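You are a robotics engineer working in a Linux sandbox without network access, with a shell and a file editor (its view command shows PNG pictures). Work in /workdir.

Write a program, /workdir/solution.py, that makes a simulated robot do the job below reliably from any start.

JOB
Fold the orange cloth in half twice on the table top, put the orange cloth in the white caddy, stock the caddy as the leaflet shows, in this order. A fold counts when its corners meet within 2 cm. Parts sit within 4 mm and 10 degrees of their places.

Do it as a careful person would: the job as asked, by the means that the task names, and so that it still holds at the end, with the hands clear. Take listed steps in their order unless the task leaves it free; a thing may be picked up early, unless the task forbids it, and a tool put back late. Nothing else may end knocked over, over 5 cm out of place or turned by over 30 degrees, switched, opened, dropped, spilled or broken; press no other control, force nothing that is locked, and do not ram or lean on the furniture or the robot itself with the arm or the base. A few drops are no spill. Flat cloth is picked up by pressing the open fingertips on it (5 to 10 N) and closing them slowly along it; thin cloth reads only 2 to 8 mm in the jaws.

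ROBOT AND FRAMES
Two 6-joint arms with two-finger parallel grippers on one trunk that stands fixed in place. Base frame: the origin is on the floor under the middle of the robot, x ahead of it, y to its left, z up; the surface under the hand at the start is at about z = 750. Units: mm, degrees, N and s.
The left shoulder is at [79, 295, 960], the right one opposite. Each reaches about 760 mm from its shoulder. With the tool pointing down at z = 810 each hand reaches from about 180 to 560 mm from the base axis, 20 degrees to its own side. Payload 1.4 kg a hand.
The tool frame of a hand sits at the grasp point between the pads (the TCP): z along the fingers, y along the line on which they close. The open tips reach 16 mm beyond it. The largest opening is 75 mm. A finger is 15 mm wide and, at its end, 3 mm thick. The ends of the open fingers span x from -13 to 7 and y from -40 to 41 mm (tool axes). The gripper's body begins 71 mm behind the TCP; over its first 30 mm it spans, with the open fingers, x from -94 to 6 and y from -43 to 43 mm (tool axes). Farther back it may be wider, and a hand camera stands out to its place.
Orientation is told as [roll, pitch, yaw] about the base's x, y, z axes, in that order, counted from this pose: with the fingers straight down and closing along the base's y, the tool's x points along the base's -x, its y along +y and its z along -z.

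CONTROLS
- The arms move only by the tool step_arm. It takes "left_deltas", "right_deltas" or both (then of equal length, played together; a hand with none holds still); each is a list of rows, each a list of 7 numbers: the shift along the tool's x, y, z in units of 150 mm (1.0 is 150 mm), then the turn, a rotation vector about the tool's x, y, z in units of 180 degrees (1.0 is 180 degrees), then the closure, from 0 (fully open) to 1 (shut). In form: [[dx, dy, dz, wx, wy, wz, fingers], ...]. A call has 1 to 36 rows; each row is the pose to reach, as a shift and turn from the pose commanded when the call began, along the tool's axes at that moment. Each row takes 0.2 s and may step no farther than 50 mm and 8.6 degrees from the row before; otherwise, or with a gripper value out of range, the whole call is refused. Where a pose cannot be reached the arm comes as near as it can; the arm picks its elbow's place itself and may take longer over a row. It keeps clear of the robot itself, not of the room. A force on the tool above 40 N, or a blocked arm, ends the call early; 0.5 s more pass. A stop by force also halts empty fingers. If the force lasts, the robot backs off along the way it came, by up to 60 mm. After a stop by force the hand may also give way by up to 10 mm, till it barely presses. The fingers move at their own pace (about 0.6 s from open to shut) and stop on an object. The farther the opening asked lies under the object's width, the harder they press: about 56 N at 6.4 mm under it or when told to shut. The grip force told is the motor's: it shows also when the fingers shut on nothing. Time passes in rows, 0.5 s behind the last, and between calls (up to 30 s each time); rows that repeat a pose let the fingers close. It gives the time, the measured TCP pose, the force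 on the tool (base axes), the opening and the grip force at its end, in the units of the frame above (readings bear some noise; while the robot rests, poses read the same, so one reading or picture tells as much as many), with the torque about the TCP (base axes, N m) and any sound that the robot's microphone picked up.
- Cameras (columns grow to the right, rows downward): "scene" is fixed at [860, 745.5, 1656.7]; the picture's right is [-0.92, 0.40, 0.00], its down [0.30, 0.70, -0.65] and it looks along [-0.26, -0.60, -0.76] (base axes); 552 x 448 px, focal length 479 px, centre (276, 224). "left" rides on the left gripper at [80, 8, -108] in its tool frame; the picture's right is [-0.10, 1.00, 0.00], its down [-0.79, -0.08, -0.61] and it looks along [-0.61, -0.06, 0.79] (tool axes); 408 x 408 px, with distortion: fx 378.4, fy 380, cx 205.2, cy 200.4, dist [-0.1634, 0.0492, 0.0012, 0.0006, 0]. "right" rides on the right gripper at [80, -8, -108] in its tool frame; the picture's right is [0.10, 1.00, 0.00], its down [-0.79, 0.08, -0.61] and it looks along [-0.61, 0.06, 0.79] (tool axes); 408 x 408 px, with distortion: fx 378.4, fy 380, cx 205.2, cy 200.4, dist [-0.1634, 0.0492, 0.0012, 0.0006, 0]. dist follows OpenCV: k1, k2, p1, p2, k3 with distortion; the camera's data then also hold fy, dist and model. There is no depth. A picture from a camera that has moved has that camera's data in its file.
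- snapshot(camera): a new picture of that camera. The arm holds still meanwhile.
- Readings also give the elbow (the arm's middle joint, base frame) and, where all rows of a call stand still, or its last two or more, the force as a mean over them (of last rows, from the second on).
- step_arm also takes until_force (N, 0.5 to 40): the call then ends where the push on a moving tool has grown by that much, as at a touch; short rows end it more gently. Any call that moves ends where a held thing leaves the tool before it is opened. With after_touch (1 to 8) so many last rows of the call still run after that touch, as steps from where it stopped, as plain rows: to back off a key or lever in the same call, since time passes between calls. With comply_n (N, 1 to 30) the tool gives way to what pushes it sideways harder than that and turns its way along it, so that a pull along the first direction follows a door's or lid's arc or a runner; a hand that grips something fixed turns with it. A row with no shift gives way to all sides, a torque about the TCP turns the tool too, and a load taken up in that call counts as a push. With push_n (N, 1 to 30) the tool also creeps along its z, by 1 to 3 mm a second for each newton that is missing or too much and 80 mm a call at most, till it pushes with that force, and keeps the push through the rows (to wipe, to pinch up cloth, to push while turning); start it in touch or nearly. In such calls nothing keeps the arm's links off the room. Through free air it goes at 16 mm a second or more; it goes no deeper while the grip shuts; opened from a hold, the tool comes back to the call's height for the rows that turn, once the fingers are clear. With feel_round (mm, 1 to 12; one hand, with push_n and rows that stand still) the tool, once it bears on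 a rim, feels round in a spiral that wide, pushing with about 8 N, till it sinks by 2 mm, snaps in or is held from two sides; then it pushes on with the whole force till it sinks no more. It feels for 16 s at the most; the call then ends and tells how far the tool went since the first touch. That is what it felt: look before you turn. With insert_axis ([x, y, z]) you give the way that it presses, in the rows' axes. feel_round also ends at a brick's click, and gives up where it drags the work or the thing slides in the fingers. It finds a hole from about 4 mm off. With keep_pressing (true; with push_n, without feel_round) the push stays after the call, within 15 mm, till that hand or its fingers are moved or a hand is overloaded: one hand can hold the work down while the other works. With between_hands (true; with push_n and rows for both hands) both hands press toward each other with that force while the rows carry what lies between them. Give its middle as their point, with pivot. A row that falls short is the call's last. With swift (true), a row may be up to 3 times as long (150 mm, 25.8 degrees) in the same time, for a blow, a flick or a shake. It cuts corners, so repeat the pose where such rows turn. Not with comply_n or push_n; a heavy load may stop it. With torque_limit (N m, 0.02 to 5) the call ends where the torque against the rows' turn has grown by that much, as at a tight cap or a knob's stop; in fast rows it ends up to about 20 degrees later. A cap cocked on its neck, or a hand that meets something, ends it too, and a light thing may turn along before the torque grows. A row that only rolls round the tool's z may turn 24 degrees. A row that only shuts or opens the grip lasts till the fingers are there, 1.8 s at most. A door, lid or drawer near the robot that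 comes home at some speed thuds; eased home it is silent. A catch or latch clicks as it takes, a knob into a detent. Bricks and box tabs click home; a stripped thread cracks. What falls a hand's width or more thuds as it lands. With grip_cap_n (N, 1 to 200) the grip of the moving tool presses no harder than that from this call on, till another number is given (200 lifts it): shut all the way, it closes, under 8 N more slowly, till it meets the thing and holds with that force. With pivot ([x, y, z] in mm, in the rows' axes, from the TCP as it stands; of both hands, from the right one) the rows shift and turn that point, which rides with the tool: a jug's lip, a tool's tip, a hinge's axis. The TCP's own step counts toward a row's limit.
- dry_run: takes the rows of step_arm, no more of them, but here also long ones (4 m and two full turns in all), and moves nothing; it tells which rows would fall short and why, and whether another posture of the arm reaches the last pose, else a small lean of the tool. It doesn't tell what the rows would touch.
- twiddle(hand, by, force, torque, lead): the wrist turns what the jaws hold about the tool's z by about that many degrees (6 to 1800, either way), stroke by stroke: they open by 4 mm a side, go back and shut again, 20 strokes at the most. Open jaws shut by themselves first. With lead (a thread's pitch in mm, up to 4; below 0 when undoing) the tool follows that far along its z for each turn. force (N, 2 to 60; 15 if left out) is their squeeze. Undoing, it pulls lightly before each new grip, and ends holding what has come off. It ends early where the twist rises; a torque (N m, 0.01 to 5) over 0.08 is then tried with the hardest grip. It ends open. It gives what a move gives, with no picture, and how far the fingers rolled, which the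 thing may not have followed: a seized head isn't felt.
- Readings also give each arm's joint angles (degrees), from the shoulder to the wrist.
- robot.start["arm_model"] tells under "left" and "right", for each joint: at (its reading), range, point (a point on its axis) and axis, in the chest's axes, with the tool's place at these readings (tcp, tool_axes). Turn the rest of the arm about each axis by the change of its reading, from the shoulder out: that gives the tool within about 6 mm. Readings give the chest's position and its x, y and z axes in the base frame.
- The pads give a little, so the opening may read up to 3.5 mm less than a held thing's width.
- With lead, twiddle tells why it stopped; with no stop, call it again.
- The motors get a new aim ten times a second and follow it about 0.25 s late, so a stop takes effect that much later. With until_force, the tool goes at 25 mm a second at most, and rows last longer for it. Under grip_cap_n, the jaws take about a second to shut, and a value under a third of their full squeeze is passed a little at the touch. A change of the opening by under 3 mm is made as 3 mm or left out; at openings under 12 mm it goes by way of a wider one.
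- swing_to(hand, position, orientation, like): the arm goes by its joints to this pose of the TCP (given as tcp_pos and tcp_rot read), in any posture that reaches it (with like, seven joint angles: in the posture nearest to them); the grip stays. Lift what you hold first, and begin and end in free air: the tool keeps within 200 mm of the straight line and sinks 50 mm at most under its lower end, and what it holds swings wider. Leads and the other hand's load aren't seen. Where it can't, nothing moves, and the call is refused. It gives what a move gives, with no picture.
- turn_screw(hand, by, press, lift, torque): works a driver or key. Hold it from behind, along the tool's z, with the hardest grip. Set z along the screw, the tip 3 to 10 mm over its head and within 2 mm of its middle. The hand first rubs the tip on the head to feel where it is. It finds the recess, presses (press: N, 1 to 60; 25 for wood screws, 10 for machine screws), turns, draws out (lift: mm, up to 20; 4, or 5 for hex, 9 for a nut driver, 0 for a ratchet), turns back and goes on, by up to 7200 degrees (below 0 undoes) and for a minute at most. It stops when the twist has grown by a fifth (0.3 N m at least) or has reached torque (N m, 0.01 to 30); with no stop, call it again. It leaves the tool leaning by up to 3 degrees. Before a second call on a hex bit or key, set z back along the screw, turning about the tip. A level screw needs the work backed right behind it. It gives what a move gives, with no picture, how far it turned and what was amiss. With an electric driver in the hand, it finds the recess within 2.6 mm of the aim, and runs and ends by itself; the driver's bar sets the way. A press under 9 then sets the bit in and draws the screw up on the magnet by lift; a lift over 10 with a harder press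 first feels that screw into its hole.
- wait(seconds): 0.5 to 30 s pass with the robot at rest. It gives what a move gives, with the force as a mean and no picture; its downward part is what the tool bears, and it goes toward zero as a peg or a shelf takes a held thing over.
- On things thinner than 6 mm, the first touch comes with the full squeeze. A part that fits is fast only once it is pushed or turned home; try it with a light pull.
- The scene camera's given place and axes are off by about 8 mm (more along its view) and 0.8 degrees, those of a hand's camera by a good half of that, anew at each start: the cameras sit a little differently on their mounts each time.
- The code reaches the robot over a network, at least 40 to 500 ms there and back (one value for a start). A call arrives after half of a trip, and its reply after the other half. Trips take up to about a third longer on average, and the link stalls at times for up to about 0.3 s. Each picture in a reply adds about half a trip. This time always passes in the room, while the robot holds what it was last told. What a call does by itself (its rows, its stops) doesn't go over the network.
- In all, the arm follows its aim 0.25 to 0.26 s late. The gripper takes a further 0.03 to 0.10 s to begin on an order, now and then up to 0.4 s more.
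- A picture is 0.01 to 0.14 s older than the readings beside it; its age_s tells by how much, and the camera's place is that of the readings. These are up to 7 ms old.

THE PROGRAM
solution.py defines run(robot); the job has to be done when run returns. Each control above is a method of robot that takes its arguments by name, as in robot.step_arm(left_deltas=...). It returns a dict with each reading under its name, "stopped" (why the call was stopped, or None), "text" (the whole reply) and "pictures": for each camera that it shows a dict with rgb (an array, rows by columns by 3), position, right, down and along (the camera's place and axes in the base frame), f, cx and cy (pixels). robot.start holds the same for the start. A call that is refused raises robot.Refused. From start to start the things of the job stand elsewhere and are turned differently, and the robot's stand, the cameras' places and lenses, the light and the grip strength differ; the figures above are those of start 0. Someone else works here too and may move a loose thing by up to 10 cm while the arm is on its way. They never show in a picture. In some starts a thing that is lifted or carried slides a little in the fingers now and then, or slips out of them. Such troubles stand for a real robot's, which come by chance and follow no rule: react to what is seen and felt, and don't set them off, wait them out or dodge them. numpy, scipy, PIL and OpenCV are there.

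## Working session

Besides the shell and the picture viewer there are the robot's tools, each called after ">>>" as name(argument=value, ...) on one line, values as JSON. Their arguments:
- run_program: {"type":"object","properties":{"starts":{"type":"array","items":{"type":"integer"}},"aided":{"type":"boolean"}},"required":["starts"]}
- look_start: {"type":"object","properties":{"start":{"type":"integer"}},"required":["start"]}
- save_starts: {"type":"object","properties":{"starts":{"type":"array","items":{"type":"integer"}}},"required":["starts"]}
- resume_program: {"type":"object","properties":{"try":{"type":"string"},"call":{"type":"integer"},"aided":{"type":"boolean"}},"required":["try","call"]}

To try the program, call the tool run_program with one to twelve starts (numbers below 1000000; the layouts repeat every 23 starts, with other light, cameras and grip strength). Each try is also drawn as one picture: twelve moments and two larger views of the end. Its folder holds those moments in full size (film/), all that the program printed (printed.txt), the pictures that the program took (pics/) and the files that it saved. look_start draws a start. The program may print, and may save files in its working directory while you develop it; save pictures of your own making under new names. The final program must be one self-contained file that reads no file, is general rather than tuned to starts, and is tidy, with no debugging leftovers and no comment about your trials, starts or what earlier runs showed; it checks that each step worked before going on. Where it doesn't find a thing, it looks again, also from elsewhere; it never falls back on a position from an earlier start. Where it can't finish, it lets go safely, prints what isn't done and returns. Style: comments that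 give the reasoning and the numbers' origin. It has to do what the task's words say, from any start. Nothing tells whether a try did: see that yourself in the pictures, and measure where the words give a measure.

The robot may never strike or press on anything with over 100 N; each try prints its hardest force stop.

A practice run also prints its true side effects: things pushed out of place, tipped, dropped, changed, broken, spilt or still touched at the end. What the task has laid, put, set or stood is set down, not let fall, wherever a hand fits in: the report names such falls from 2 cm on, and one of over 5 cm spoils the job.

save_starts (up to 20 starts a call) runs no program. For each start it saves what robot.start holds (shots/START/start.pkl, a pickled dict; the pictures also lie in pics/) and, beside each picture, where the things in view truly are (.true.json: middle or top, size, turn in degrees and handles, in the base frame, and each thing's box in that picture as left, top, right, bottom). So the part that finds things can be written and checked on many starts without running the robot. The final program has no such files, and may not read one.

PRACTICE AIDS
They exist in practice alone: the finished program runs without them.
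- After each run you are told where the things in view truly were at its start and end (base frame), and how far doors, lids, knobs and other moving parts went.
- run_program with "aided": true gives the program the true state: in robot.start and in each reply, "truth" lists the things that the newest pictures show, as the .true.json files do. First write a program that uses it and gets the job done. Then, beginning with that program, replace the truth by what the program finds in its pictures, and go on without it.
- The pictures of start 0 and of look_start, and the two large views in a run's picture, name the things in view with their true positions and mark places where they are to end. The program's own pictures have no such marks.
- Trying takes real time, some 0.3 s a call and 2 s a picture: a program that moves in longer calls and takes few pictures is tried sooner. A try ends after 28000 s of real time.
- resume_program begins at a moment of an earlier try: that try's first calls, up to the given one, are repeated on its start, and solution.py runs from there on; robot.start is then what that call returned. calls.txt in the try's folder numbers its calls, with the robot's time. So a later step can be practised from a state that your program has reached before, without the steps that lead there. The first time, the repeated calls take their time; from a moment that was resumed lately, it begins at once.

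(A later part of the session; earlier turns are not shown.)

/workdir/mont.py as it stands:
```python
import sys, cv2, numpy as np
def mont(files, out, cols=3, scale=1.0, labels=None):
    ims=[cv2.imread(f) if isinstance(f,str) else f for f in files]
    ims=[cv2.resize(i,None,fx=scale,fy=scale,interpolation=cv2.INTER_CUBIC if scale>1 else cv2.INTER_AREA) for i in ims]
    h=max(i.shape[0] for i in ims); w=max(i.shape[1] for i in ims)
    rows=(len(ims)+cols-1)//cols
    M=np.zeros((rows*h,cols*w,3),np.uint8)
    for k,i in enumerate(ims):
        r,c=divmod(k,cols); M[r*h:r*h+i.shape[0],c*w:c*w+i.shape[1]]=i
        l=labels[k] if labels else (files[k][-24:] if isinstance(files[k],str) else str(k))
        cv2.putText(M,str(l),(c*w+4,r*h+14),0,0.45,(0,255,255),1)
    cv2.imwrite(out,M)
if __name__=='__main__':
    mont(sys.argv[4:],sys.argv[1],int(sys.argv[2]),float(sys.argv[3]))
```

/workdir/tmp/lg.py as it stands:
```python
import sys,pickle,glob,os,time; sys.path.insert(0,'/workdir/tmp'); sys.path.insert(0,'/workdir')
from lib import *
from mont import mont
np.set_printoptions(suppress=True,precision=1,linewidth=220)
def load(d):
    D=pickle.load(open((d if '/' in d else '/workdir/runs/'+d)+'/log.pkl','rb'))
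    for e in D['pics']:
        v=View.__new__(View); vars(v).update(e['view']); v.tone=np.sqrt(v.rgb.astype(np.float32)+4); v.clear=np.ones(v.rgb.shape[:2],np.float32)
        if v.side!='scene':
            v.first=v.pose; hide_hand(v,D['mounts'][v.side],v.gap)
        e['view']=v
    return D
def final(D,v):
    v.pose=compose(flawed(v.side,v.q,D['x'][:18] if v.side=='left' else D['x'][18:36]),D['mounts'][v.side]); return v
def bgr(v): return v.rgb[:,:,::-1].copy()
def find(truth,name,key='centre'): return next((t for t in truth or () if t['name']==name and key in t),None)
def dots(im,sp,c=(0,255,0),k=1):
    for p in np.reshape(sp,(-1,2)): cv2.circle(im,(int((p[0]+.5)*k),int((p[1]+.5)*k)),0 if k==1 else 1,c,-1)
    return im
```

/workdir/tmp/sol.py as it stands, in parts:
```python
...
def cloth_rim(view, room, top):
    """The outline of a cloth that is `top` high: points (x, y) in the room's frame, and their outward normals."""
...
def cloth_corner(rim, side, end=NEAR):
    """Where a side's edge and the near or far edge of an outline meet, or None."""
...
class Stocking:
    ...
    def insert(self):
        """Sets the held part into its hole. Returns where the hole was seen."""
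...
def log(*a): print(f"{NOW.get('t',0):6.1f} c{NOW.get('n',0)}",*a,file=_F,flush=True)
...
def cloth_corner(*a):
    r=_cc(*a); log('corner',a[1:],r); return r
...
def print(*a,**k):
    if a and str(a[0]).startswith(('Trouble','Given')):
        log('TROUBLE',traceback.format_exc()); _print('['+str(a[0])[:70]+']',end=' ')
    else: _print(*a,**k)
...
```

View /workdir/tmp/a.png

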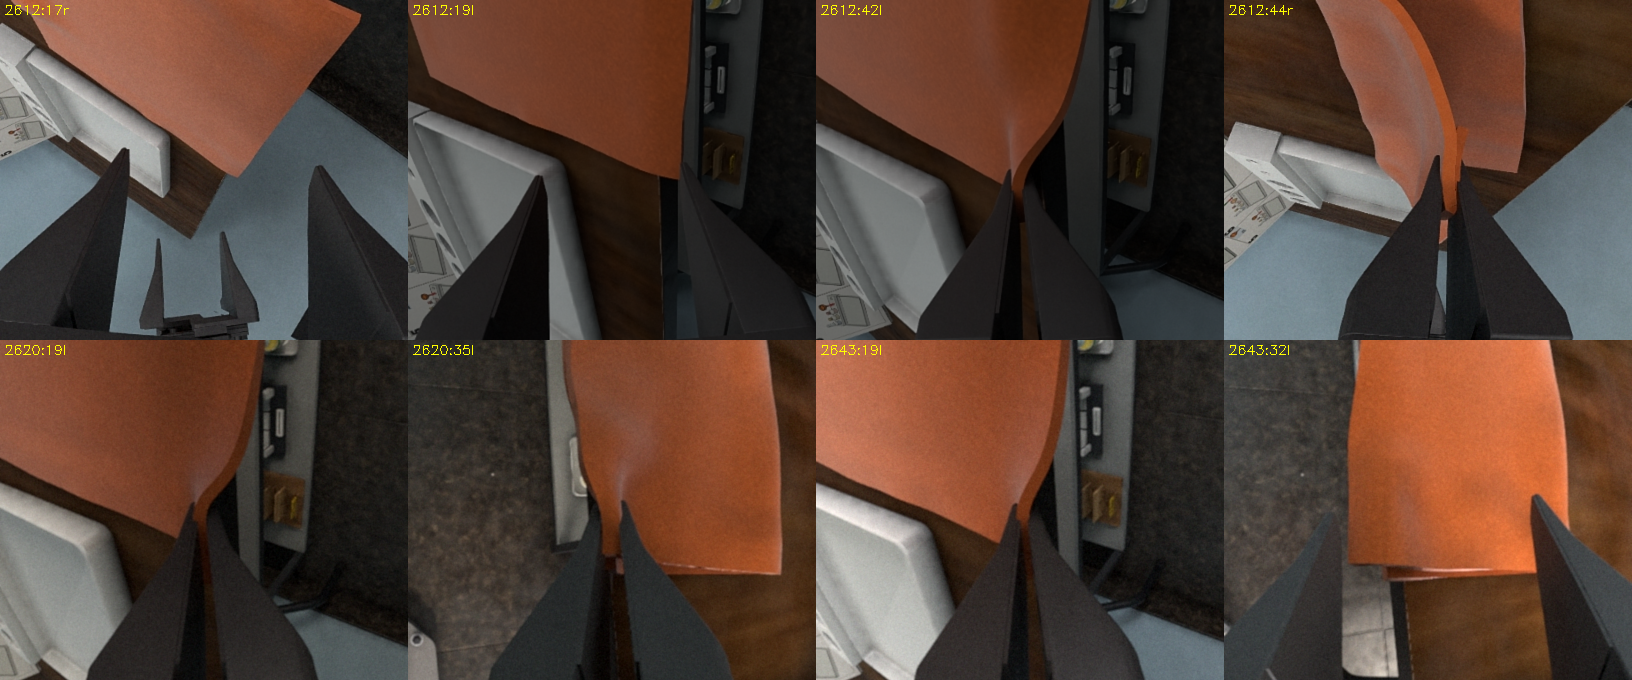

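```bash
cd /workdir; awk '$1>59 && $1<130' runs/066_start2619/log.txt | grep -av "^ *File\|^    \| route \|vantage\|see_edge\|## plan refill bottle None" | cut -c1-330 | head -40; cat > tmp/g2.py <<'EOF'
import sys; sys.path.insert(0,'/workdir/tmp')
from lg import *
import re
class Rm(Room):
    def __init__(s,f): s.frame=f
def T(l): return np.array([[float(x) for x in c.split(',')] for c in l.split(' T ')[-1].split()[:4]])
for d in sorted(glob.glob('runs/06[456]_*')):
    D=load('/workdir/'+d); L=open(d+'/log.txt').read().split('\n'); n=0; out=[]
    for i,l in enumerate(L):
        if 'STATE free' in l: n+=1
        if '## measure' in l and ' T ' in l and n<2:
            k=int([x for x in L[:i] if ' PIC ' in x][-1].split()[3]); e=D['pics'][k]
            rim=cloth_rim(e['view'],Rm(e['frame']),6*2**n); r=[]
            for side in (-1,1):
                c=cloth_corner(rim,side)
                if c is None: r.append('?'); continue
                far=rim[0][(rim[1][:,1]>0.8)&(abs(rim[0][:,0]-c[0])<70),1]
                r.append('-' if len(far)<=20 else str(round(far.max()-246/2**n-c[1])))
            z=T(l)[:2,2].min()
            out.append(f"{n}:{','.join(r)}"+(f'(z{z:.0f})' if z<-6 else ''))
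    print(d[-4:],*out)
EOF
python tmp/g2.py
```

```text
  67.1 c26   go l 23 [370.8 113.   66.1] e [-0.7  0.1  0.3] [ 0.2 -0.1 -0.3] F [-0.6 -0.8  1.3] gap 75.0  
  67.1 c27 PIC 10 left clear
  67.1 c27 ## check refill bottle 0.67 [451.8 121.   18. ] [-0.7  1.8  0. ] 0.0 0.1s
  69.5 c28   go l 4 [395.8 114.2  29.3] e [-0.8  0.2  1.9] [-0.1  0.2 -0.2] F [0.8 0.3 0.4] gap 54.0  
  71.3 c29   go l 4 [406.3 115.4  13.3] e [-0.9 -0.   0.7] [-0.2 -0.1  0.2] F [-0.1  0.4  0.8] gap 54.0  
  73.4 c30   grip [('l', 0, 34.5)] {'grip_cap_n': 45} 
  75.6 c31   go l 6 [407.7 113.4  54.8] e [-2.5 -0.6 -3.6] [-0.1  0.7  0. ] F [-0.7  0.7 -2.6] gap 34.5  
  80.0 c32   go l 33 [506.8  82.8 143.1] e [ 42.4 136.7  60.2] [-7.9 69.9 68.1] F [ 2.4 -0.8 -0.6] gap 0.0 stopped in row 15 (left hand): the held thing left the tool; the commanded pose is now the measured one head pan, tilt: [24.3, 52.4]
  80.0 c32 TROUBLE Traceback (most recent call last):
  82.8 c33   go l 9 [572.2  63.3 267.2] e [ 2.3 -1.7 -0.8] [-0.4 -0.3 -0.7] F [-0.2 -0.2 -1.6] gap 74.6  
  82.8 c34 PIC 11 left clear
  87.2 c35   go l 14 [453.9  33.1 253.5] e [-0.2 -0.7  0.2] [-0.1  0.1  0.3] F [ 1.8 -0.6  0.8] gap 74.6  
  87.2 c36 PIC 12 left clear
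  87.2 c36 ## check refill bottle 0.07 [561.3  78.6   3. ] [-1.5  4.7  0. ] 3.0 0.0s
  87.2 c36 ## check refill bottle 0.06 [571.7  71.9   3. ] [-8.  -5.8  0. ] 3.0 0.0s
  87.2 c36 ## check refill bottle 0.85 [471.4  89.6  24. ] [-3.   0.2  3. ] 6.0 0.0s
  87.2 c36 ## check refill bottle 0.72 [473.8  91.6  18. ] [-0.9 -2.2 -3. ] 0.0 0.0s
  87.2 c36 ## plan refill bottle ('left', 65, array([-2., -7., 55.]), array([640.2,  39.9,   0. ])) 0.1s
  87.2 c36 ## plan refill bottle ('left', 55, array([-1., -6., 57.]), array([640.2,  39.9,   0. ])) 0.2s
  87.2 c36 ## plan refill bottle ('left', 55, array([-0., -7., 57.]), array([640.2,  39.9,   0. ])) 0.3s
  87.2 c36 ## plan refill bottle ('left', 55, array([ 1., -6., 57.]), array([640.2,  39.9,   0. ])) 0.5s
  87.2 c36 ## plan refill bottle ('left', -40, array([ 1., -5., 58.]), array([659.6,  69.6,   0. ])) 0.2s
  87.2 c36 ## plan refill bottle ('left', -40, array([-1., -5., 46.]), array([659.6,  69.6,   0. ])) 0.3s
  87.2 c36 ## plan refill bottle ('right', -40, array([-1., -5., 58.]), array([640.2,  39.9,   0. ])) 0.4s
  87.2 c36 ## plan refill bottle ('left', 55, array([-0., -7., 45.]), array([640.2,  39.9,   0. ])) 0.5s
  87.2 c36 ## plan refill bottle ('left', 60, array([-0., -7., 44.]), array([640.2,  39.9,   0. ])) 0.4s
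  87.2 c36 ## plan refill bottle ('left', 60, array([ 1., -7., 44.]), array([640.2,  39.9,   0. ])) 0.2s
  87.2 c36 ## plan refill bottle ('left', 65, array([ 2., -7., 43.]), array([640.2,  39.9,   0. ])) 0.1s
  87.2 c36 ## plan refill bottle ('left', 65, array([-2., -7., 55.]), array([640.2,  39.9,   0. ])) 0.1s
  87.2 c36 ## plan refill bottle ('left', 55, array([-1., -6., 45.]), array([640.2,  39.9,   0. ])) 0.1s
  87.2 c36 ## plan refill bottle ('left', 55, array([-0., -7., 45.]), array([640.2,  39.9,   0. ])) 0.2s
  87.2 c36 ## plan refill bottle ('left', 55, array([-1., -6., 45.]), array([640.2,  39.9,   0. ])) 0.4s
  87.2 c36 ## plan refill bottle ('left', -15, array([ 1., -2., 60.]), array([640.2,  39.9,   0. ])) 0.3s
  87.2 c36 ## plan refill bottle ('left', -45, array([ 1., -6., 46.]), array([659.6,  69.6,   0. ])) 0.2s
  87.2 c36 ## plan refill bottle ('left', -30, array([-1., -4., 59.]), array([640.2,  39.9,   0. ])) 0.3s
  87.2 c36 ## plan refill bottle ('left', 55, array([-1., -6., 57.]), array([640.2,  39.9,   0. ])) 0.5s
  87.2 c36 ## plan refill bottle ('left', 55, array([-0., -7., 57.]), array([640.2,  39.9,   0. ])) 0.5s
  87.2 c36 ## plan refill bottle ('left', 55, array([-0., -7., 57.]), array([640.2,  39.9,   0. ])) 0.3s
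  87.2 c36 ## plan refill bottle ('left', 60, array([ 2., -7., 44.]), array([640.2,  39.9,   0. ])) 0.1s
  87.2 c36 ## plan refill bottle ('right', -40, array([-1., -5., 58.]), array([640.2,  39.9,   0. ])) 0.2s
2555 0:-3,6 0:8,5 0:12,10 0:5,6 1:-5,6 1:-4,5 1:-6,10
2557 0:-6,0 0:-,-1 0:2,-1 0:-,2 1:-11,0 1:-,0 1:-10,1 1:-,2
2559 0:41,- 0:2,0 0:-,- 1:-3,-3 1:-2,-1 1:-5,-2
2560 0:-6,- 0:1,- 1:-13,-3 1:-13,-3 1:-9,-2
2565 0:-,3 0:1,- 1:5,0 1:-,1 1:8,-7
2566 0:-,1 0:-,4 1:6,-3 1:6,-12 1:-,0
2569 0:-3,- 0:2,- 1:-7,-8 1:-5,-6 1:-4,-3
2574 0:?,- 0:-,6 1:-2,-4 1:-1,-8 1:-7,-2 1:-8,0
2583 0:-3,- 0:6,- 0:5,- 0:6,- 1:0,16 1:-2,14 1:-3,10 1:2,12 1:-3,9
2585 0:-6,8 0:-,4 0:0,1 1:-7,2 1:-5,0 1:-10,4
2586 0:-3,-1 0:0,1 0:0,-2 0:2,2 1:-13,6 1:-,4 1:-9,2 1:-,1 1:-,1 1:-,1
2587 0:-,0 0:-9,?(z-29) 0:-,-33(z-64) 0:-,-33(z-64) 0:-,-67(z-92) 0:-,-67(z-92) 0:-,-61(z-92) 0:-,-58(z-92) 0:-,-58(z-92) 0:-,-59(z-92) 0:-,-60(z-92) 0:-98,-81(z-122)
2590 0:-4,3 0:4,3 1:-8,-13 1:-10,-13 1:-6,-4
2591 0:-,2 0:-,-1 1:-6,2 1:-6,2 1:-4,4
2596 0:-,- 0:1,4 1:3,-4 1:0,-9 1:6,-1 1:2,7(z-7) 1:-,1 1:2,-2 1:1,2 1:-1,-2 1:-1,1 1:-1,-3
2597 0:-,19 0:-2,5 0:-,? 1:?,-4 1:2,-5 1:1,-2 1:-,? 1:-,?
2612 0:-6,2 0:-,5 0:-5,-3(z-26) 0:-4,-4(z-23) 0:-4,-(z-23) 0:-4,-(z-22) 0:-7,-(z-23) 0:-6,-6(z-23) 0:-7,-7(z-23) 1:-,63(z-39) 1:-,59(z-39) 1:-,55(z-26) 1:45,- 1:37,66 1:47,28 1:36,75 1:47,34 1:36,78 1:-10,37 1:52,71(z-30) 1:12,33 1:-,55(z-26) 1:49,39 1:8,-
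2619 0:-5,4 0:-,5 1:3,5 1:4,4 1:-6,11
2620 0:-,13 0:-,3 1:1,5 1:-1,7 1:-4,6 1:-6,8
2635 0:-,2 0:-,5 1:-3,-6 1:-1,-4 1:-9,1 1:-8,6(z-12) 1:-8,1 1:-,-4
2643 0:-,15 0:-,5 1:-4,5 1:-9,9 1:-6,7 1:-5,14 1:-8,3
```

```bash
cd /workdir; wc -l src/*.py; cat src/70_cloth.py
```

```text
   172 src/10_geometry.py
   216 src/20_arm.py
   194 src/25_shape.py
   150 src/30_view.py
   132 src/40_caddy.py
   264 src/50_survey.py
   244 src/60_parts.py
   428 src/65_kit.py
   604 src/70_cloth.py
   247 src/80_stock.py
   117 src/90_run.py
  2768 total


# ------------------------------------------------------------------ seeing the cloth

CLOTH, LAYER = 246.0, 6.0    # its side and its thickness
LEFT, RIGHT, NEAR, FAR = -1, 1, -1, 1


def cloth_rim(view, room, top):
    """The outline of a cloth that is `top` high: points (x, y) in the room's frame, and their outward normals."""
    mask = cv2.morphologyEx(orange(view) * view.clear, cv2.MORPH_OPEN, np.ones((3, 3)))
    mask = cv2.morphologyEx(mask, cv2.MORPH_CLOSE, np.ones((11, 11))).astype(np.uint8)    # the dark gaps between layers
    contours = cv2.findContours(mask, cv2.RETR_EXTERNAL, cv2.CHAIN_APPROX_NONE)[0]
    rim = [np.zeros((0, 4))]

    def outward(points):
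        return unit(np.roll(points, -5, 0) - np.roll(points, 5, 0)) @ vec((0, 1), (-1, 0))

    for contour in contours:
        if cv2.contourArea(contour) > max(300, 0.2 * max(map(cv2.contourArea, contours))):
            spots = contour[:, 0] + 0.5 * outward(contour[:, 0].astype(float))
            # The camera sees the foot of an edge that faces it, and the top of one that faces away.
            foot, brink = [room.local(view.on_level(spots, TABLE_Z + z))[:, :2] for z in (2, top - 2)]
            normals = -outward(foot)
            facing = (normals * (room.local(view.pose[0])[:2] - foot)).sum(1) > 0
            rim.append(np.c_[np.where(facing[:, None], foot, brink), normals][view.shows(spots + 4 * outward(spots))])
    return np.hsplit(np.vstack(rim), 2)


def cloth_corner(rim, side, end=NEAR):
    """Where a side's edge and the near or far edge of an outline meet, or None."""
    points, normals = rim
    if len(points) < 30:
        return None
    tip = points[(points @ (side, end)).argmax()]
    lines = []
    for out in ((0, end), (side, 0)):
        on = points[(normals @ out > 0.8) & (abs(norm(points - tip) - 29) < 25)]
        if len(on) < 10 or norm(np.ptp(on, axis=0)) < 14:
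            return None
        lines.append(cv2.fitLine(on.astype(np.float32), cv2.DIST_HUBER, 0.7, 0.01, 0.001).reshape(2, 2))
    (a, on_a), (b, on_b) = lines
    if abs(a @ b) > 0.6:
        return None
    corner = on_a + a * np.linalg.solve(np.c_[a, -b], on_b - on_a)[0]
    return corner.astype(float) if norm(corner - tip) < 20 else None


def along_rim(rim, corner, distance, reach):
    """The point on the line of an outline's near edge at `distance` to the right of a corner, or None. The
    line is fitted to what lies within `reach` of that corner."""
    offsets = rim[0][rim[1][:, 1] < -0.8] - corner
    offsets = offsets[(abs(offsets[:, 1]) < 0.35 * abs(offsets[:, 0]) + 3) & (norm(offsets) < reach)]
    if len(offsets) < 20 or np.ptp(offsets[:, 0]) < 40:
        return None
    way = cv2.fitLine(offsets.astype(np.float32), cv2.DIST_HUBER, 0.7, 0.01, 0.001)[:2, 0]
    return corner + distance * way * np.sign(way[0])


# ------------------------------------------------------------------ folding the cloth

# Pinched up from the flat, the cloth comes with a pleat of any depth, too uncertain for corners that are to
# meet. So it is slid a little over the table's edge and taken by its faces. A finger needs 13 mm of it;
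# from 20 mm on, it droops.
OVERHANG = 16.0
INSET = 22.0    # mm from a corner to the fingers that hold it, as a rule
# What so many layers read when squeezed. Less means a missed layer, more a curled edge or the table.
GAPS = {1: (1.8, 5), 2: (4.15, 6.8), 4: (7.4, 14)}
PRESS = 4.0     # N on the cloth, to slide it
CLOTH_LEFT = CADDY_HALF + 17    # where its left edge is to be: beside the caddy, far from the parts


def laying_aim(slant):
    """How far inward of the lying corners the second fold's held ones are aimed. A steep hand drags the lying
    half out with it. The top layer ends 4 mm inward, and slips out by as much when the stack is bent in the hand."""
    return np.interp(slant, (40, 50, 70), (-20, -18, -3))


class Cloth:
    """Both folds bring the corners to the table's near edge, where a hand can take them again.
    A hand's `jaws` are (slant, lean, camera): see `axes`."""

    def __init__(self, kit):
        self.kit, self.survey, self.room = kit, kit.survey, kit.room
        self.hands = {LEFT: self.survey.arms["left"], RIGHT: self.survey.arms["right"]}
        self.layers = 1
        self.open_side = None    # where all four corners lie after the second fold
        self.corners = vec((CLOTH_LEFT, 0), (CLOTH_LEFT + CLOTH, 0))    # the near ones, left and right
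        self.outline = None    # as last measured
        self.hooks = {}    # by arm: the held corner from the fingertips, as the cloth lay when it was taken
        self.turned_side = RIGHT    # the end that the second fold turns over
        self.inset = INSET
        self.thin_grips = self.thick_grips = 0    # how often, at this step, a layer was missed or the edge curled

    @property
    def top(self):
        return self.layers * LAYER

    @property
    def overhang(self):
        """Of two layers the upper one lies a little farther in, and must overhang too."""
        return OVERHANG + 3 * (self.layers == 2) + 3 * np.clip(self.thin_grips - self.thick_grips, -1, 2)

    def corner(self, side):
        return self.corners[(side + 1) // 2]

    def grip_spot(self, side):
        return self.corner(side) + unit(self.corner(-side) - self.corner(side)) * self.inset

    def tip(self, arm):
        return self.room.local(fingertips(arm))

    def past(self, view):
        """A view without the parts and the other hand."""
        other = self.room.other(self.survey.arms[view.side])
        return view.without(np.vstack([self.kit.balls(), body(other, other.pose, other.gap)]))

    def rim(self, view):
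        return cloth_rim(self.past(view), self.room, self.top)

    def near_corners(self, rim):
        """By side, those that an outline shows. The second crease is a wide loop and makes no corner."""
        sides = (LEFT, RIGHT) if self.layers < 4 else (self.open_side,)
        seen = {side: corner for side in sides if (corner := cloth_corner(rim, side)) is not None}
        if self.layers == 4 and seen:
            seen[-self.open_side] = along_rim(rim, seen[self.open_side], -self.open_side * CLOTH / 2, 80)
        return {side: corner for side, corner in seen.items() if corner is not None}

    def measure(self, depth=60):
        """Looks for the near corners and the outline up to `depth` mm in. It looks from before the edge,
        where the lowest layer, whose height is known, makes the outline."""
        width = CLOTH / (2 if self.layers == 4 else 1)
        aims, found, views = self.corners, {}, []
        for attempt in range(6):
            points = self.room.at(*(aims[:, None] + grid((-20, 20), (-10, depth))).reshape(-1, 2).T)
            arms = sorted(self.kit.arms, key=lambda arm: norm(points.mean(0) - TURRET[arm.side]))
            self.room.park(arms[1])
            views.append(self.survey.look(arms[0], points, 130 + 0.85 * width + 40 * attempt, earlier=views,
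                                          slope=unit(self.room.frame[1] @ (0, 0.1 * self.layers, -1))))
            self.survey.see_edge(views[-1])
            rim = self.rim(views[-1])
            found.update(self.near_corners(rim))
            if len(found) == 2 and abs(norm(found[RIGHT] - found[LEFT]) - width) < 25 + 10 * attempt:
                self.corners, self.outline = vec(found[LEFT], found[RIGHT]), rim[0]
                for corner in self.corners:
                    # A corner that hangs down seems to be at the edge. The far edge tells how much is missing.
                    far = rim[0][(rim[1][:, 1] > 0.8) & (abs(rim[0][:, 0] - corner[0]) < 70), 1]
                    if corner[1] < 8 and len(far) > 20 and far.max() - CLOTH / min(self.layers, 2) < corner[1] - 25:
                        corner[1] = far.max() - CLOTH / min(self.layers, 2)
                return
            # Look again where the cloth was seen, or farther along.
            aims = vec(*np.percentile(rim[0], (3, 97), axis=0)) if len(rim[0]) else aims + (150 * (-1) ** attempt, 50)
            aims[:, 1] = aims[:, 1].min()
        raise Trouble("the cloth's corners were not found")

    def has_moved(self, arm):
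        """Whether a new picture misses the outline where it was."""
        view = self.past(self.survey.picture(arm))
        view.clear = cv2.erode(view.clear, np.ones((15, 15)), borderValue=0)
        old = self.outline[self.outline[:, 1] > 0]    # what overhangs may droop, and looks different from each side
        steep = unit(view.pose[0] - self.room.at(*old.T))[:, 2] > 0.6
        old = old[view.shows(view.project(self.room.at(*old.T))) & steep][::3]
        new = np.vstack([self.rim(self.survey.update(view))[0], (0, 0)])
        return len(old) > 10 and np.median(norm(old[:, None] - new).min(1)) > 12 + self.top / 2

    def choose(self, options):
        """For one arm or both: of many ways, those that suit best together. An arm's ways are given as their
        costs and their stages, each stage as (poses by way and moment, gap, weight, names of what to ignore).
        Returns the total cost and the ways' numbers by arm."""
        best, balls, costs = {}, [], []
        for arm, (cost, *stages) in options.items():
            for poses, _, weight, *_ in stages:
                rooms = joint_room(arm.joints(poses))
                cost = cost + weight * (np.maximum(20 - rooms, 0) ** 2 / 500 + np.maximum(6 - rooms, 0) ** 2).sum((1, 2))
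            tried = np.argsort(cost)[:250]
            for poses, gap, weight, *but in stages:
                cost[tried] += weight * self.room.strain(arm, chosen(poses, tried), gap, (self.room.other(arm).side, *but)).sum(1) / 3
            best[arm] = tried[np.argsort(cost[tried])[:25]]
            balls.append(np.hstack([body(arm, chosen(poses, best[arm]), gap)[..., len(FINGER_BALLS):, :] for poses, gap, *_ in stages]))
            costs.append(cost[best[arm]])
        total = costs[0]
        if len(options) == 2:
            total = costs[0][:, None] + costs[1] + [(crowding(one, balls[1]) ** 2).sum((1, 2)) / 3 for one in balls[0]]
        return total.min(), {arm: best[arm][i] for arm, i in zip(best, np.unravel_index(total.argmin(), total.shape))}

    def approach(self, poses, openings):
        if len(poses) == 1:
            self.room.park(self.room.other(next(iter(poses))))
        for number, arm in enumerate(sorted(poses, key=lambda arm: apart(arm.pose, poses[arm])[0])):
            self.room.travel(arm, poses[arm], opening=openings[arm], ask=number == 0)

    def drag(self, starts, ends):
        """Presses shut fingertips on the cloth at one or two places, and slides these to their ends."""
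        turns = grid(range(-60, 61, 30), range(-10, 31, 10), range(-105, 106, 15))

        def option(arm, i):
            points = self.room.at(*vec(starts[i], starts[i], ends[i]).T, self.top + vec(35, -4, -4))
            axes = tool(arm.bearing(points[1]) + turns[:, 0], turns[:, 1], turns[:, 2])
            return (turns[:, 1] / 25) ** 2 + (turns[:, 0] / 100) ** 2, (placed(points, axes[:, None]), 0, 1)

        teams = [self.kit.arms] if len(starts) == 2 else [[arm] for arm in self.kit.arms]
        teams = [{arm: option(arm, i) for i, arm in enumerate(team)} for team in teams]
        (_, numbers), team = min(((self.choose(team), team) for team in teams), key=lambda pair: pair[0][0])
        hovers, presses = [{arm: chosen(team[arm][1][0], (numbers[arm], moment)) for arm in team} for moment in (0, 1)]
        self.approach(hovers, dict.fromkeys(team, 0))
        if any(self.has_moved(arm) for arm in team):
            return
        glide({arm: [shifted(pose, 12 * Z), pose, arm.leaning(pose, FINGERTIPS, -PRESS * Z)]
               for arm, pose in presses.items()}, 45, free=False)
        shifts = {arm: self.room.at(*end) - self.room.at(*start) for arm, start, end in zip(team, starts, ends)}
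        goals = {arm: fingertips(arm) + shift for arm, shift in shifts.items()}
        # The soft arm lags by 10 to 20 mm. It is led on bit by bit, as too much overhang cannot be undone.
        glide({arm: [arm.leaning(placed(goals[arm], presses[arm][1]), FINGERTIPS, PRESS * (0.2 * unit(shift) - Z))]
               for arm, shift in shifts.items()}, 45, free=False)
        inward = self.room.frame[1][:, 1]
        for _ in range(6):
            rests = {arm: at_height(goals[arm] - fingertips(arm), 0) for arm in team}
            if max(abs(rest @ inward) for rest in rests.values()) < 1.6:
                break
            glide({arm: [shifted(arm.pose, 0.7 * rest + np.clip(rest @ inward, -1.5, 1.5) * inward)]
                   for arm, rest in rests.items()}, 30, free=False, onward=True)
        glide({arm: [arm.leaning(arm.pose, FINGERTIPS, -PRESS * Z)] for arm in team}, 60, free=False)
        glide({arm: [shifted(arm.pose, 10 * Z), shifted(arm.pose, 60 * Z)] for arm in team}, 70)

    def bring(self, sides):
        """Slides the cloth until it overhangs the edge at the sides that are to be taken."""
        taken = np.isin((LEFT, RIGHT), sides)
        for attempt in range(7):
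            self.measure()
            along, width = unit(self.corners[1] - self.corners[0]), norm(self.corners[1] - self.corners[0])
            if self.layers == 4:    # one hand is all that fits
                shares, goals = vec(0.5), self.corners - (0, self.grip_spot(*sides)[1] + OVERHANG)
            else:
                shares, goals = vec(0.15, 0.85), np.c_[CLOTH_LEFT + vec(0, width), np.where(taken, -self.overhang, -4)]
            off, slacks = abs(goals - self.corners), np.where(taken, 3.5, 10)
            if (off[:, 1] < slacks + 0.5 * attempt).all() and off[:, 0].mean() < 10 + 5 * attempt:
                return
            starts, ends = [corners[0] + np.outer(shares, corners[1] - corners[0]) for corners in (self.corners, goals)]
            inward = np.maximum(16 - np.minimum(starts, ends)[:, 1:], 25)    # the fingers stay over the table
            self.drag(starts + inward * (-along[1], along[0]), ends + inward * (0, 1))
        raise Trouble("the cloth could not be slid to the table's edge")

    def axes(self, jaws):
        """Tool axes with one finger above the other: they point into the table, `slant` degrees from the
        vertical, and `lean` to the right along their pads. The `camera` is on that side of them."""
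        slant, lean, camera = np.moveaxis(np.asarray(jaws, float), -1, 0)
        return self.room.frame[1] @ about(X, slant) @ about(-Y, lean) @ about(Z, 90 + 90 * camera) @ FINGERS_DOWN

    def jaws(self, axes, camera):
        """The reverse of `axes`. A roll of the fingers shows as a camera's side that is not quite whole."""
        slant, lean, roll = Rotation.from_matrix(self.room.frame[1].T @ axes @ FINGERS_DOWN).as_euler("XYZ", degrees=True)
< truncated lines 265-390 >
...f unhook(self):
        for arm in self.hooks:
            arm.load = NO_LOAD
        self.hooks = {}

    def rim_below(self, arm, camera):
        """The outline of what lies under a hand that holds the cloth, which hides all beyond its lower finger."""
        view = self.survey.picture(arm)
        self.survey.see_edge(view, 8, 1)
        a, b = view.project(carried(arm.pose, vec((0, 16 * camera, 200), (0, 16 * camera, -20))))
        beside = (np.dstack(np.meshgrid(*map(np.arange, view.size))) - a) @ vec(b[1] - a[1], a[0] - b[0]) * camera > 0
        view.clear = view.clear * beside
        return self.rim(view)

    def let_go(self, cameras, steepest=90):
        """Draws the lower fingers out from under the laid edge; wide open, the upper ones stay off it. The cloth
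        would ride along on a flat finger, so the slant may be brought down to `steepest` meanwhile."""
        rows = vec((0, 0, 0, 0), (0, -4, 2, 20), (0, -16, 3, 48), (0, -38, 5, 48), (0, -52, 50, 48))
        ways = {arm: np.r_[self.tip(arm), arm.gap] + rows for arm in self.hooks}
        like, jaws = {arm: arm.pose for arm in ways}, {arm: [self.jaws(arm.pose[1], cameras[arm])] for arm in ways}
        self.unhook()
        for row, share in enumerate((0.7, 1, 1, 1), 1):
            poses = {arm: self.jaw_pose(way[row, :3], way[row, 3], jaws[arm][0] - share * max(jaws[arm][0][0] - steepest, 0) * X)
                     for arm, way in ways.items()}
            like = self.room.contrive({arm: (carried(pose, FINGERTIPS), pose[1]) for arm, pose in poses.items()}, rows[row, 3], like)
            for arm, pose in like.items():
                jaws[arm].append(self.jaws(pose[1], cameras[arm]))
        self.trace(ways, jaws, 45, free=False)

    def above(self, takes, corners, middle, inward, up, slant=None):
        """A wish for `carry`: the held corners that far toward the middle, inward and up from the lying ones.
        `takes` gives by arm the side of its lying corner and its jaws."""
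        return {arm: (np.r_[corners[side] + (-side * (abs(self.hooks[arm][0]) + middle), inward - self.hooks[arm][1]), self.top + up],
                      self.axes((slant or jaws[0], *jaws[1:]))) for arm, (side, jaws) in takes.items()}

    def seek(self, takes, expected, looks):
        """The lying corners by side, as far as they are seen from the `looks` above their expected places."""
        seen, inferred = {}, {}
        for number, look in enumerate(looks):
            self.carry([self.above(takes, expected | inferred | seen, *look)], 70)
            rims = {side: self.rim_below(arm, jaws[2]) for arm, (side, jaws) in takes.items()}
            for side, rim in rims.items():
                corner = cloth_corner(rim, side)
                if corner is not None and norm(corner - expected[side]) < 55:
                    seen[side] = corner
            if len(seen) == 1 < len(takes):    # the other one lies along the edge, which may bow by a centimetre
                (side, corner), = seen.items()
                corner = along_rim([*map(np.vstack, zip(*rims.values()))], corner, -side * (CLOTH - 5), CLOTH)
                inferred = inferred if corner is None else {-side: corner}
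            if len(seen) == len(takes) or inferred and number > 0:
                break
        return inferred | seen

    def lay(self, takes, corners, way):
        """Brings the held corners down on the lying ones and lets go."""
        self.carry([self.above(takes, corners, *row) for row in way], 45)
        self.carry([self.above(takes, corners, *way[-1])], 45)    # the soft arm may have stayed short
        self.let_go({arm: jaws[2] for arm, (_, jaws) in takes.items()}, 32)
        self.layers, self.thin_grips, self.thick_grips = 2 * self.layers, 0, 0
        for side, place in corners.items():
            self.corner(side)[:] = place

    def first_fold(self):
        """The far corners are out of the hands' reach. So the cloth is lifted by its near ones and trailed
        onto the table, its far corners ending at the edge; then the held ones are brought back onto them."""
        # Rows (y, z, slant). Hung clear of the table, the cloth comes up over the edge taut and straight.
        way = vec((-12, 45, 27), (-45, 235, 27), (-45, 110, 27), (30, 100, 27), (100, 100, 27), (178, 110, 27),
                  (135, 85, 27), (70, 68, 20), (22, 15, 27))
        # The right end is laid nearer to the robot, where a hand has more freedom; but a part may be in its way.
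        self.layers = 2
        self.turned_side = LEFT if 1.5 * self.plan_turn(LEFT)[0] + 3 < self.plan_turn(RIGHT)[0] else RIGHT
        self.layers, self.inset = 1, INSET
        for attempt in range(5):
            self.bring((LEFT, RIGHT))
            options, choices = {}, {}
            for side, arm in self.hands.items():
                jaws, costs, scoop = self.scooping(side)
                points = np.c_[np.full(len(way), self.grip_spot(side)[0]), way[:, :2]]
                choices[arm], options[arm] = jaws, (costs, *scoop, self.carrying(points[2:], way[2:, 2], jaws))
            numbers = self.choose(options)[1]
            if self.scoop({arm: (side, choices[arm][numbers[arm]]) for side, arm in self.hands.items()}, attempt == 0):
                break
        else:
            raise Trouble("the cloth's corners could not be taken")
        takes = {arm: (side, np.r_[27, choices[arm][numbers[arm], 1:]]) for side, arm in self.hands.items()}
        xs = {side: self.tip(arm)[0] - side for side, arm in self.hands.items()}
        higher, expected = dict.fromkeys(xs, 0), {side: vec(self.corner(side)[0], 0) for side in xs}

        def trail(rows, speed):
            self.carry([{arm: ((xs[side], y, z + higher[side] * (y > 150)), self.axes(jaws))
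                         for arm, (side, jaws) in takes.items()} for y, z, _ in rows], speed)

        trail(way[:1], 60)
        trail(way[1:3], 110)
        trail(way[3:7], 85)
        for again in (True, True, False):
            seen = self.seek(takes, expected, [(0, 72, 66, 9), (0, 48, 62, 9), (0, 18, 50, 9)])
            # A corner that still overhangs droops, and looks nearer to the edge than it is: it is drawn farther in.
            ys = {side: seen[side][1] if side in seen else -20 for side in xs}
            if min(ys.values()) > -8 or not again:
                break
            higher = {side: higher[side] + np.clip(1.2 * (10 - ys[side]), 0, 35) for side in xs}
            trail(way[[6, 5, 6]], 85)
        # Turning an end over will shift its two layers by 12 mm inward and 8 mm along; part of that is laid in
        # the other way. Let go, the corners come to lie 30 mm from the fingertips' place, square to the crease,
        # 2 mm to the right, and the right one 3 mm inward. An edge that reads thick is curled, and lies 5 mm short.
        lying = expected | seen
        shift = 3 * self.turned_side - 2 - 30 * unit(lying[RIGHT] - lying[LEFT])[1]
        aims = {side: corner + (shift, 10 * (side == self.turned_side) - 3 * (side == RIGHT) - 5 * (self.hands[side].gap > 2.85))
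                for side, corner in lying.items()}
        # The crease rolls on as far as it is ever pulled, and not back: the first row is just taut.
        self.lay(takes, aims, [(0, 42, 62, 9), (0, 15, 22), (0, 8, 6)])
        if not self.corners_meet():
            self.layers = 1    # hung by the corners that stick out, it will be flat again
            raise Trouble("the first fold's corners do not meet")

    def corners_meet(self):
        """Layers that are 2 cm apart make the outline about as much larger than the folded cloth. It is seen a
        few mm too large in any case, and too small where a hand hides it."""
        self.measure(140)
        sides = np.sort(cv2.minAreaRect(self.outline.astype(np.float32))[1])
        return (sides < (CLOTH / 2 + 17, CLOTH * 2 / self.layers + 17 + 12 * (self.layers == 2))).all()

    def turning(self, side, jaws, slants):
        """The fingertips' points, and the axes for these jaws and laying slants, that turn this side's end over.
        The hand turns with the cloth and only bends it; a twist would swing the lying half round."""
        shares = np.arange(1, 7) / 8
        start, end = np.r_[self.grip_spot(side) + (0, OVERHANG), 8], np.r_[self.grip_spot(-side) + (0, OVERHANG), 40]
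        # The fingers go round the crease, a little within the length of the end that they hold.
        points = start + np.outer(0.5 - 0.5 * np.cos(np.pi * shares), end - start) + np.outer(np.sin(np.pi * shares), (97 - self.inset) * Z)
        points[:, 1] += (0, 0, 5, 15, 25, 35)
        rolled = self.room.frame[1] @ about(Y, -side * 180 * shares) @ self.room.frame[1].T
        bent = jaws[..., None, :] + (180 - slants - jaws[..., 0])[..., None, None] * shares[:, None] * X
        return points, rolled @ self.axes(bent)

    def laying_height(self, jaws):
        """Of the fingertips over the lying cloth: 8 mm, or what a leaning finger needs to keep its heel (the
        outermost of FINGER_BALLS) off the table."""
        up = self.axes(jaws)[..., 2, :]
        heel = up @ (vec(-92, 0, -61) - FINGERTIPS) - 14 * abs(up[..., 1]) - 12
        return np.maximum(8, 5 - heel - self.top)

    def rolling(self, side):
        """Plans to turn the end at this side over onto the other. Returns the cost, the arm, the jaws that take
        the end and those that lay it. The steeper these are, the less flat the end comes to lie."""
        jaws, costs, scoop = self.scooping(side, (-side,))    # the camera passes under the hand
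        number, slants = grid(range(len(jaws)), range(30, 71, 5)).astype(int).T
        skew = heading(self.corners[1] - self.corners[0])
        laying = np.c_[slants, np.clip(-jaws[number, 1] - 2 * skew, -42, 42), -jaws[number, 2]]
        heights = self.laying_height(laying)
        costs = costs[number] + ((70 - slants) / 7) ** 2 + (heights / 12) ** 2
        points = np.r_[self.grip_spot(-side), self.top] + vec((0, 16, 0), (0, -28, 0), (0, 52, 40)) + heights[:, None, None] * Z
        points[:, 0, 1] += laying_aim(slants)
        over, axes = self.turning(side, jaws[number], slants)
        stages = (*[(chosen(poses, number), *rest) for poses, *rest in scoop],
                  (placed(self.room.at(*over.T), axes), 8, 0.3, "beam"),    # a slight lean lifts the camera over that
                  self.carrying(points, np.minimum(slants[:, None], (90, 32, 25)), laying))
        cost, numbers = min((self.choose({arm: (costs, *stages)}) for arm in self.kit.arms), key=lambda pair: pair[0])
        (arm, best), = numbers.items()
        return cost, arm, jaws[number[best]], laying[best]

    def plan_turn(self, side):
        """Where the robot's body or a part is in the hand's way, the end is taken farther from its corner."""
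        plans = {}
        for inset in (INSET, INSET + 9, INSET + 18):
            self.inset = inset
            plans[inset] = self.rolling(side)
        self.inset = min(plans, key=lambda inset: plans[inset][0] * (1 + (inset - INSET) / 40) + (inset - INSET) / 2)
        return plans[self.inset]

    def second_fold(self):
        """One hand takes an end by its two corners and turns it over onto the other end."""
        side = self.turned_side
        for attempt in range(5):
            self.bring((side,))
            _, arm, jaws, laying = self.plan_turn(side)
            if self.scoop({arm: (side, jaws)}, attempt == 0):
                break
        else:
            raise Trouble("the folded cloth's end could not be taken")
        self.carry([{arm: wish} for wish in zip(*self.turning(side, jaws, laying[0]))], 75)
        # The end's far corner hangs down and sticks where it first touches. So the end is carried 45 mm too far
        # inward, and trailed back into place.
        takes, expected = {arm: (-side, laying)}, {-side: self.corner(-side) - (8 * side, 0)}
        seen = self.seek(takes, expected, [(10, 32, 50, 25), (10, 38, 55, 10), (25, 28, 55, 15)])
        # Let go from higher up, the end falls back toward the crease and toward the edge.
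        up = self.laying_height(laying)
        last = vec(0, laying_aim(laying[0]), up) + (up - 8) * vec(-0.9, 1.1, 0)
        self.lay(takes, expected | seen, [(last[0] + 3, max(13, last[1] + 12), up + 19, (laying[0] + 25) / 2), last])
        self.corner(side)[:] = self.corner(-side) + (side * CLOTH / 2, 0)
        self.open_side = -side

    def put_in(self):
        """Takes the folded cloth by its near edge and lays it in the caddy's tray."""
        side, self.inset = self.open_side, 45    # four layers hang straight only if held near the middle
        # It is laid in the tray's middle if a hand reaches that. Rows (y, z, slant) from there: once the hanging
        # edge touches, the hand moves back well ahead of it, or the lower half would fold under. A flat hand
        # bends the layers least, and so shifts them least.
        places = self.room.local(carried(self.survey.caddy, grid(vec(0, 20, 40) + 16 * side, [-48], [TRAY_FLOOR])))
        way = np.c_[np.zeros(5), vec((88, 134, 50), (85, 100, 55), (45, 84, 60), (15, 55, 62), (0, 25, 62))]
        for attempt in range(5):
            self.bring((side,))
            jaws, costs, scoop = self.scooping(side)
            number, place = grid(range(len(jaws)), range(len(places))).astype(int).T
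            stages = (*[(chosen(poses, number), *rest) for poses, *rest in scoop],
                      self.carrying(places[place, None] + way[1::3, :3], way[1::3, 3], jaws[number]))
            (arm, best), = min((self.choose({arm: (costs[number] + 0.3 * place, *stages)}) for arm in self.kit.arms),
                               key=lambda pair: pair[0])[1].items()
            jaws, place = jaws[number[best]], places[place[best]]
            if self.scoop({arm: (side, jaws)}, attempt == 0):
                break
        else:
            raise Trouble("the folded cloth could not be taken")
        x = self.tip(arm)[0]
        self.carry([{arm: (point, self.axes(jaws))} for point in ((x, 2, 45), (x, 10, 135))], 70)
        for rows, speed in ((way[:1], 110), (way[1:], 55)):
            self.carry([{arm: (place + row[:3], self.axes((row[3], *jaws[1:])))} for row in rows], speed)
        self.let_go({arm: jaws[2]}, 35)

    def is_in(self):
        """Whether the cloth's outline lies within the tray. From now on the hands keep clear of it there."""
        view = self.survey.look(self.hands[LEFT], self.survey.caddy_corners(), 320)
        self.survey.see_caddy(view, 30)
        rim = self.room.at(*self.rim(view)[0].T, TRAY_RIM)
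        self.room.things["cloth"] = np.c_[rim, np.full(len(rim), 6)][::12]
        x, y, _ = ((rim - self.survey.caddy[0]) @ self.survey.caddy[1]).T
        inside = (abs(x) < CADDY_HALF + 8) & (y > TRAY_BACK - 8) & (y < BLOCK_FRONT + 12)
        return inside.sum() > max(100, 0.9 * len(rim))
```

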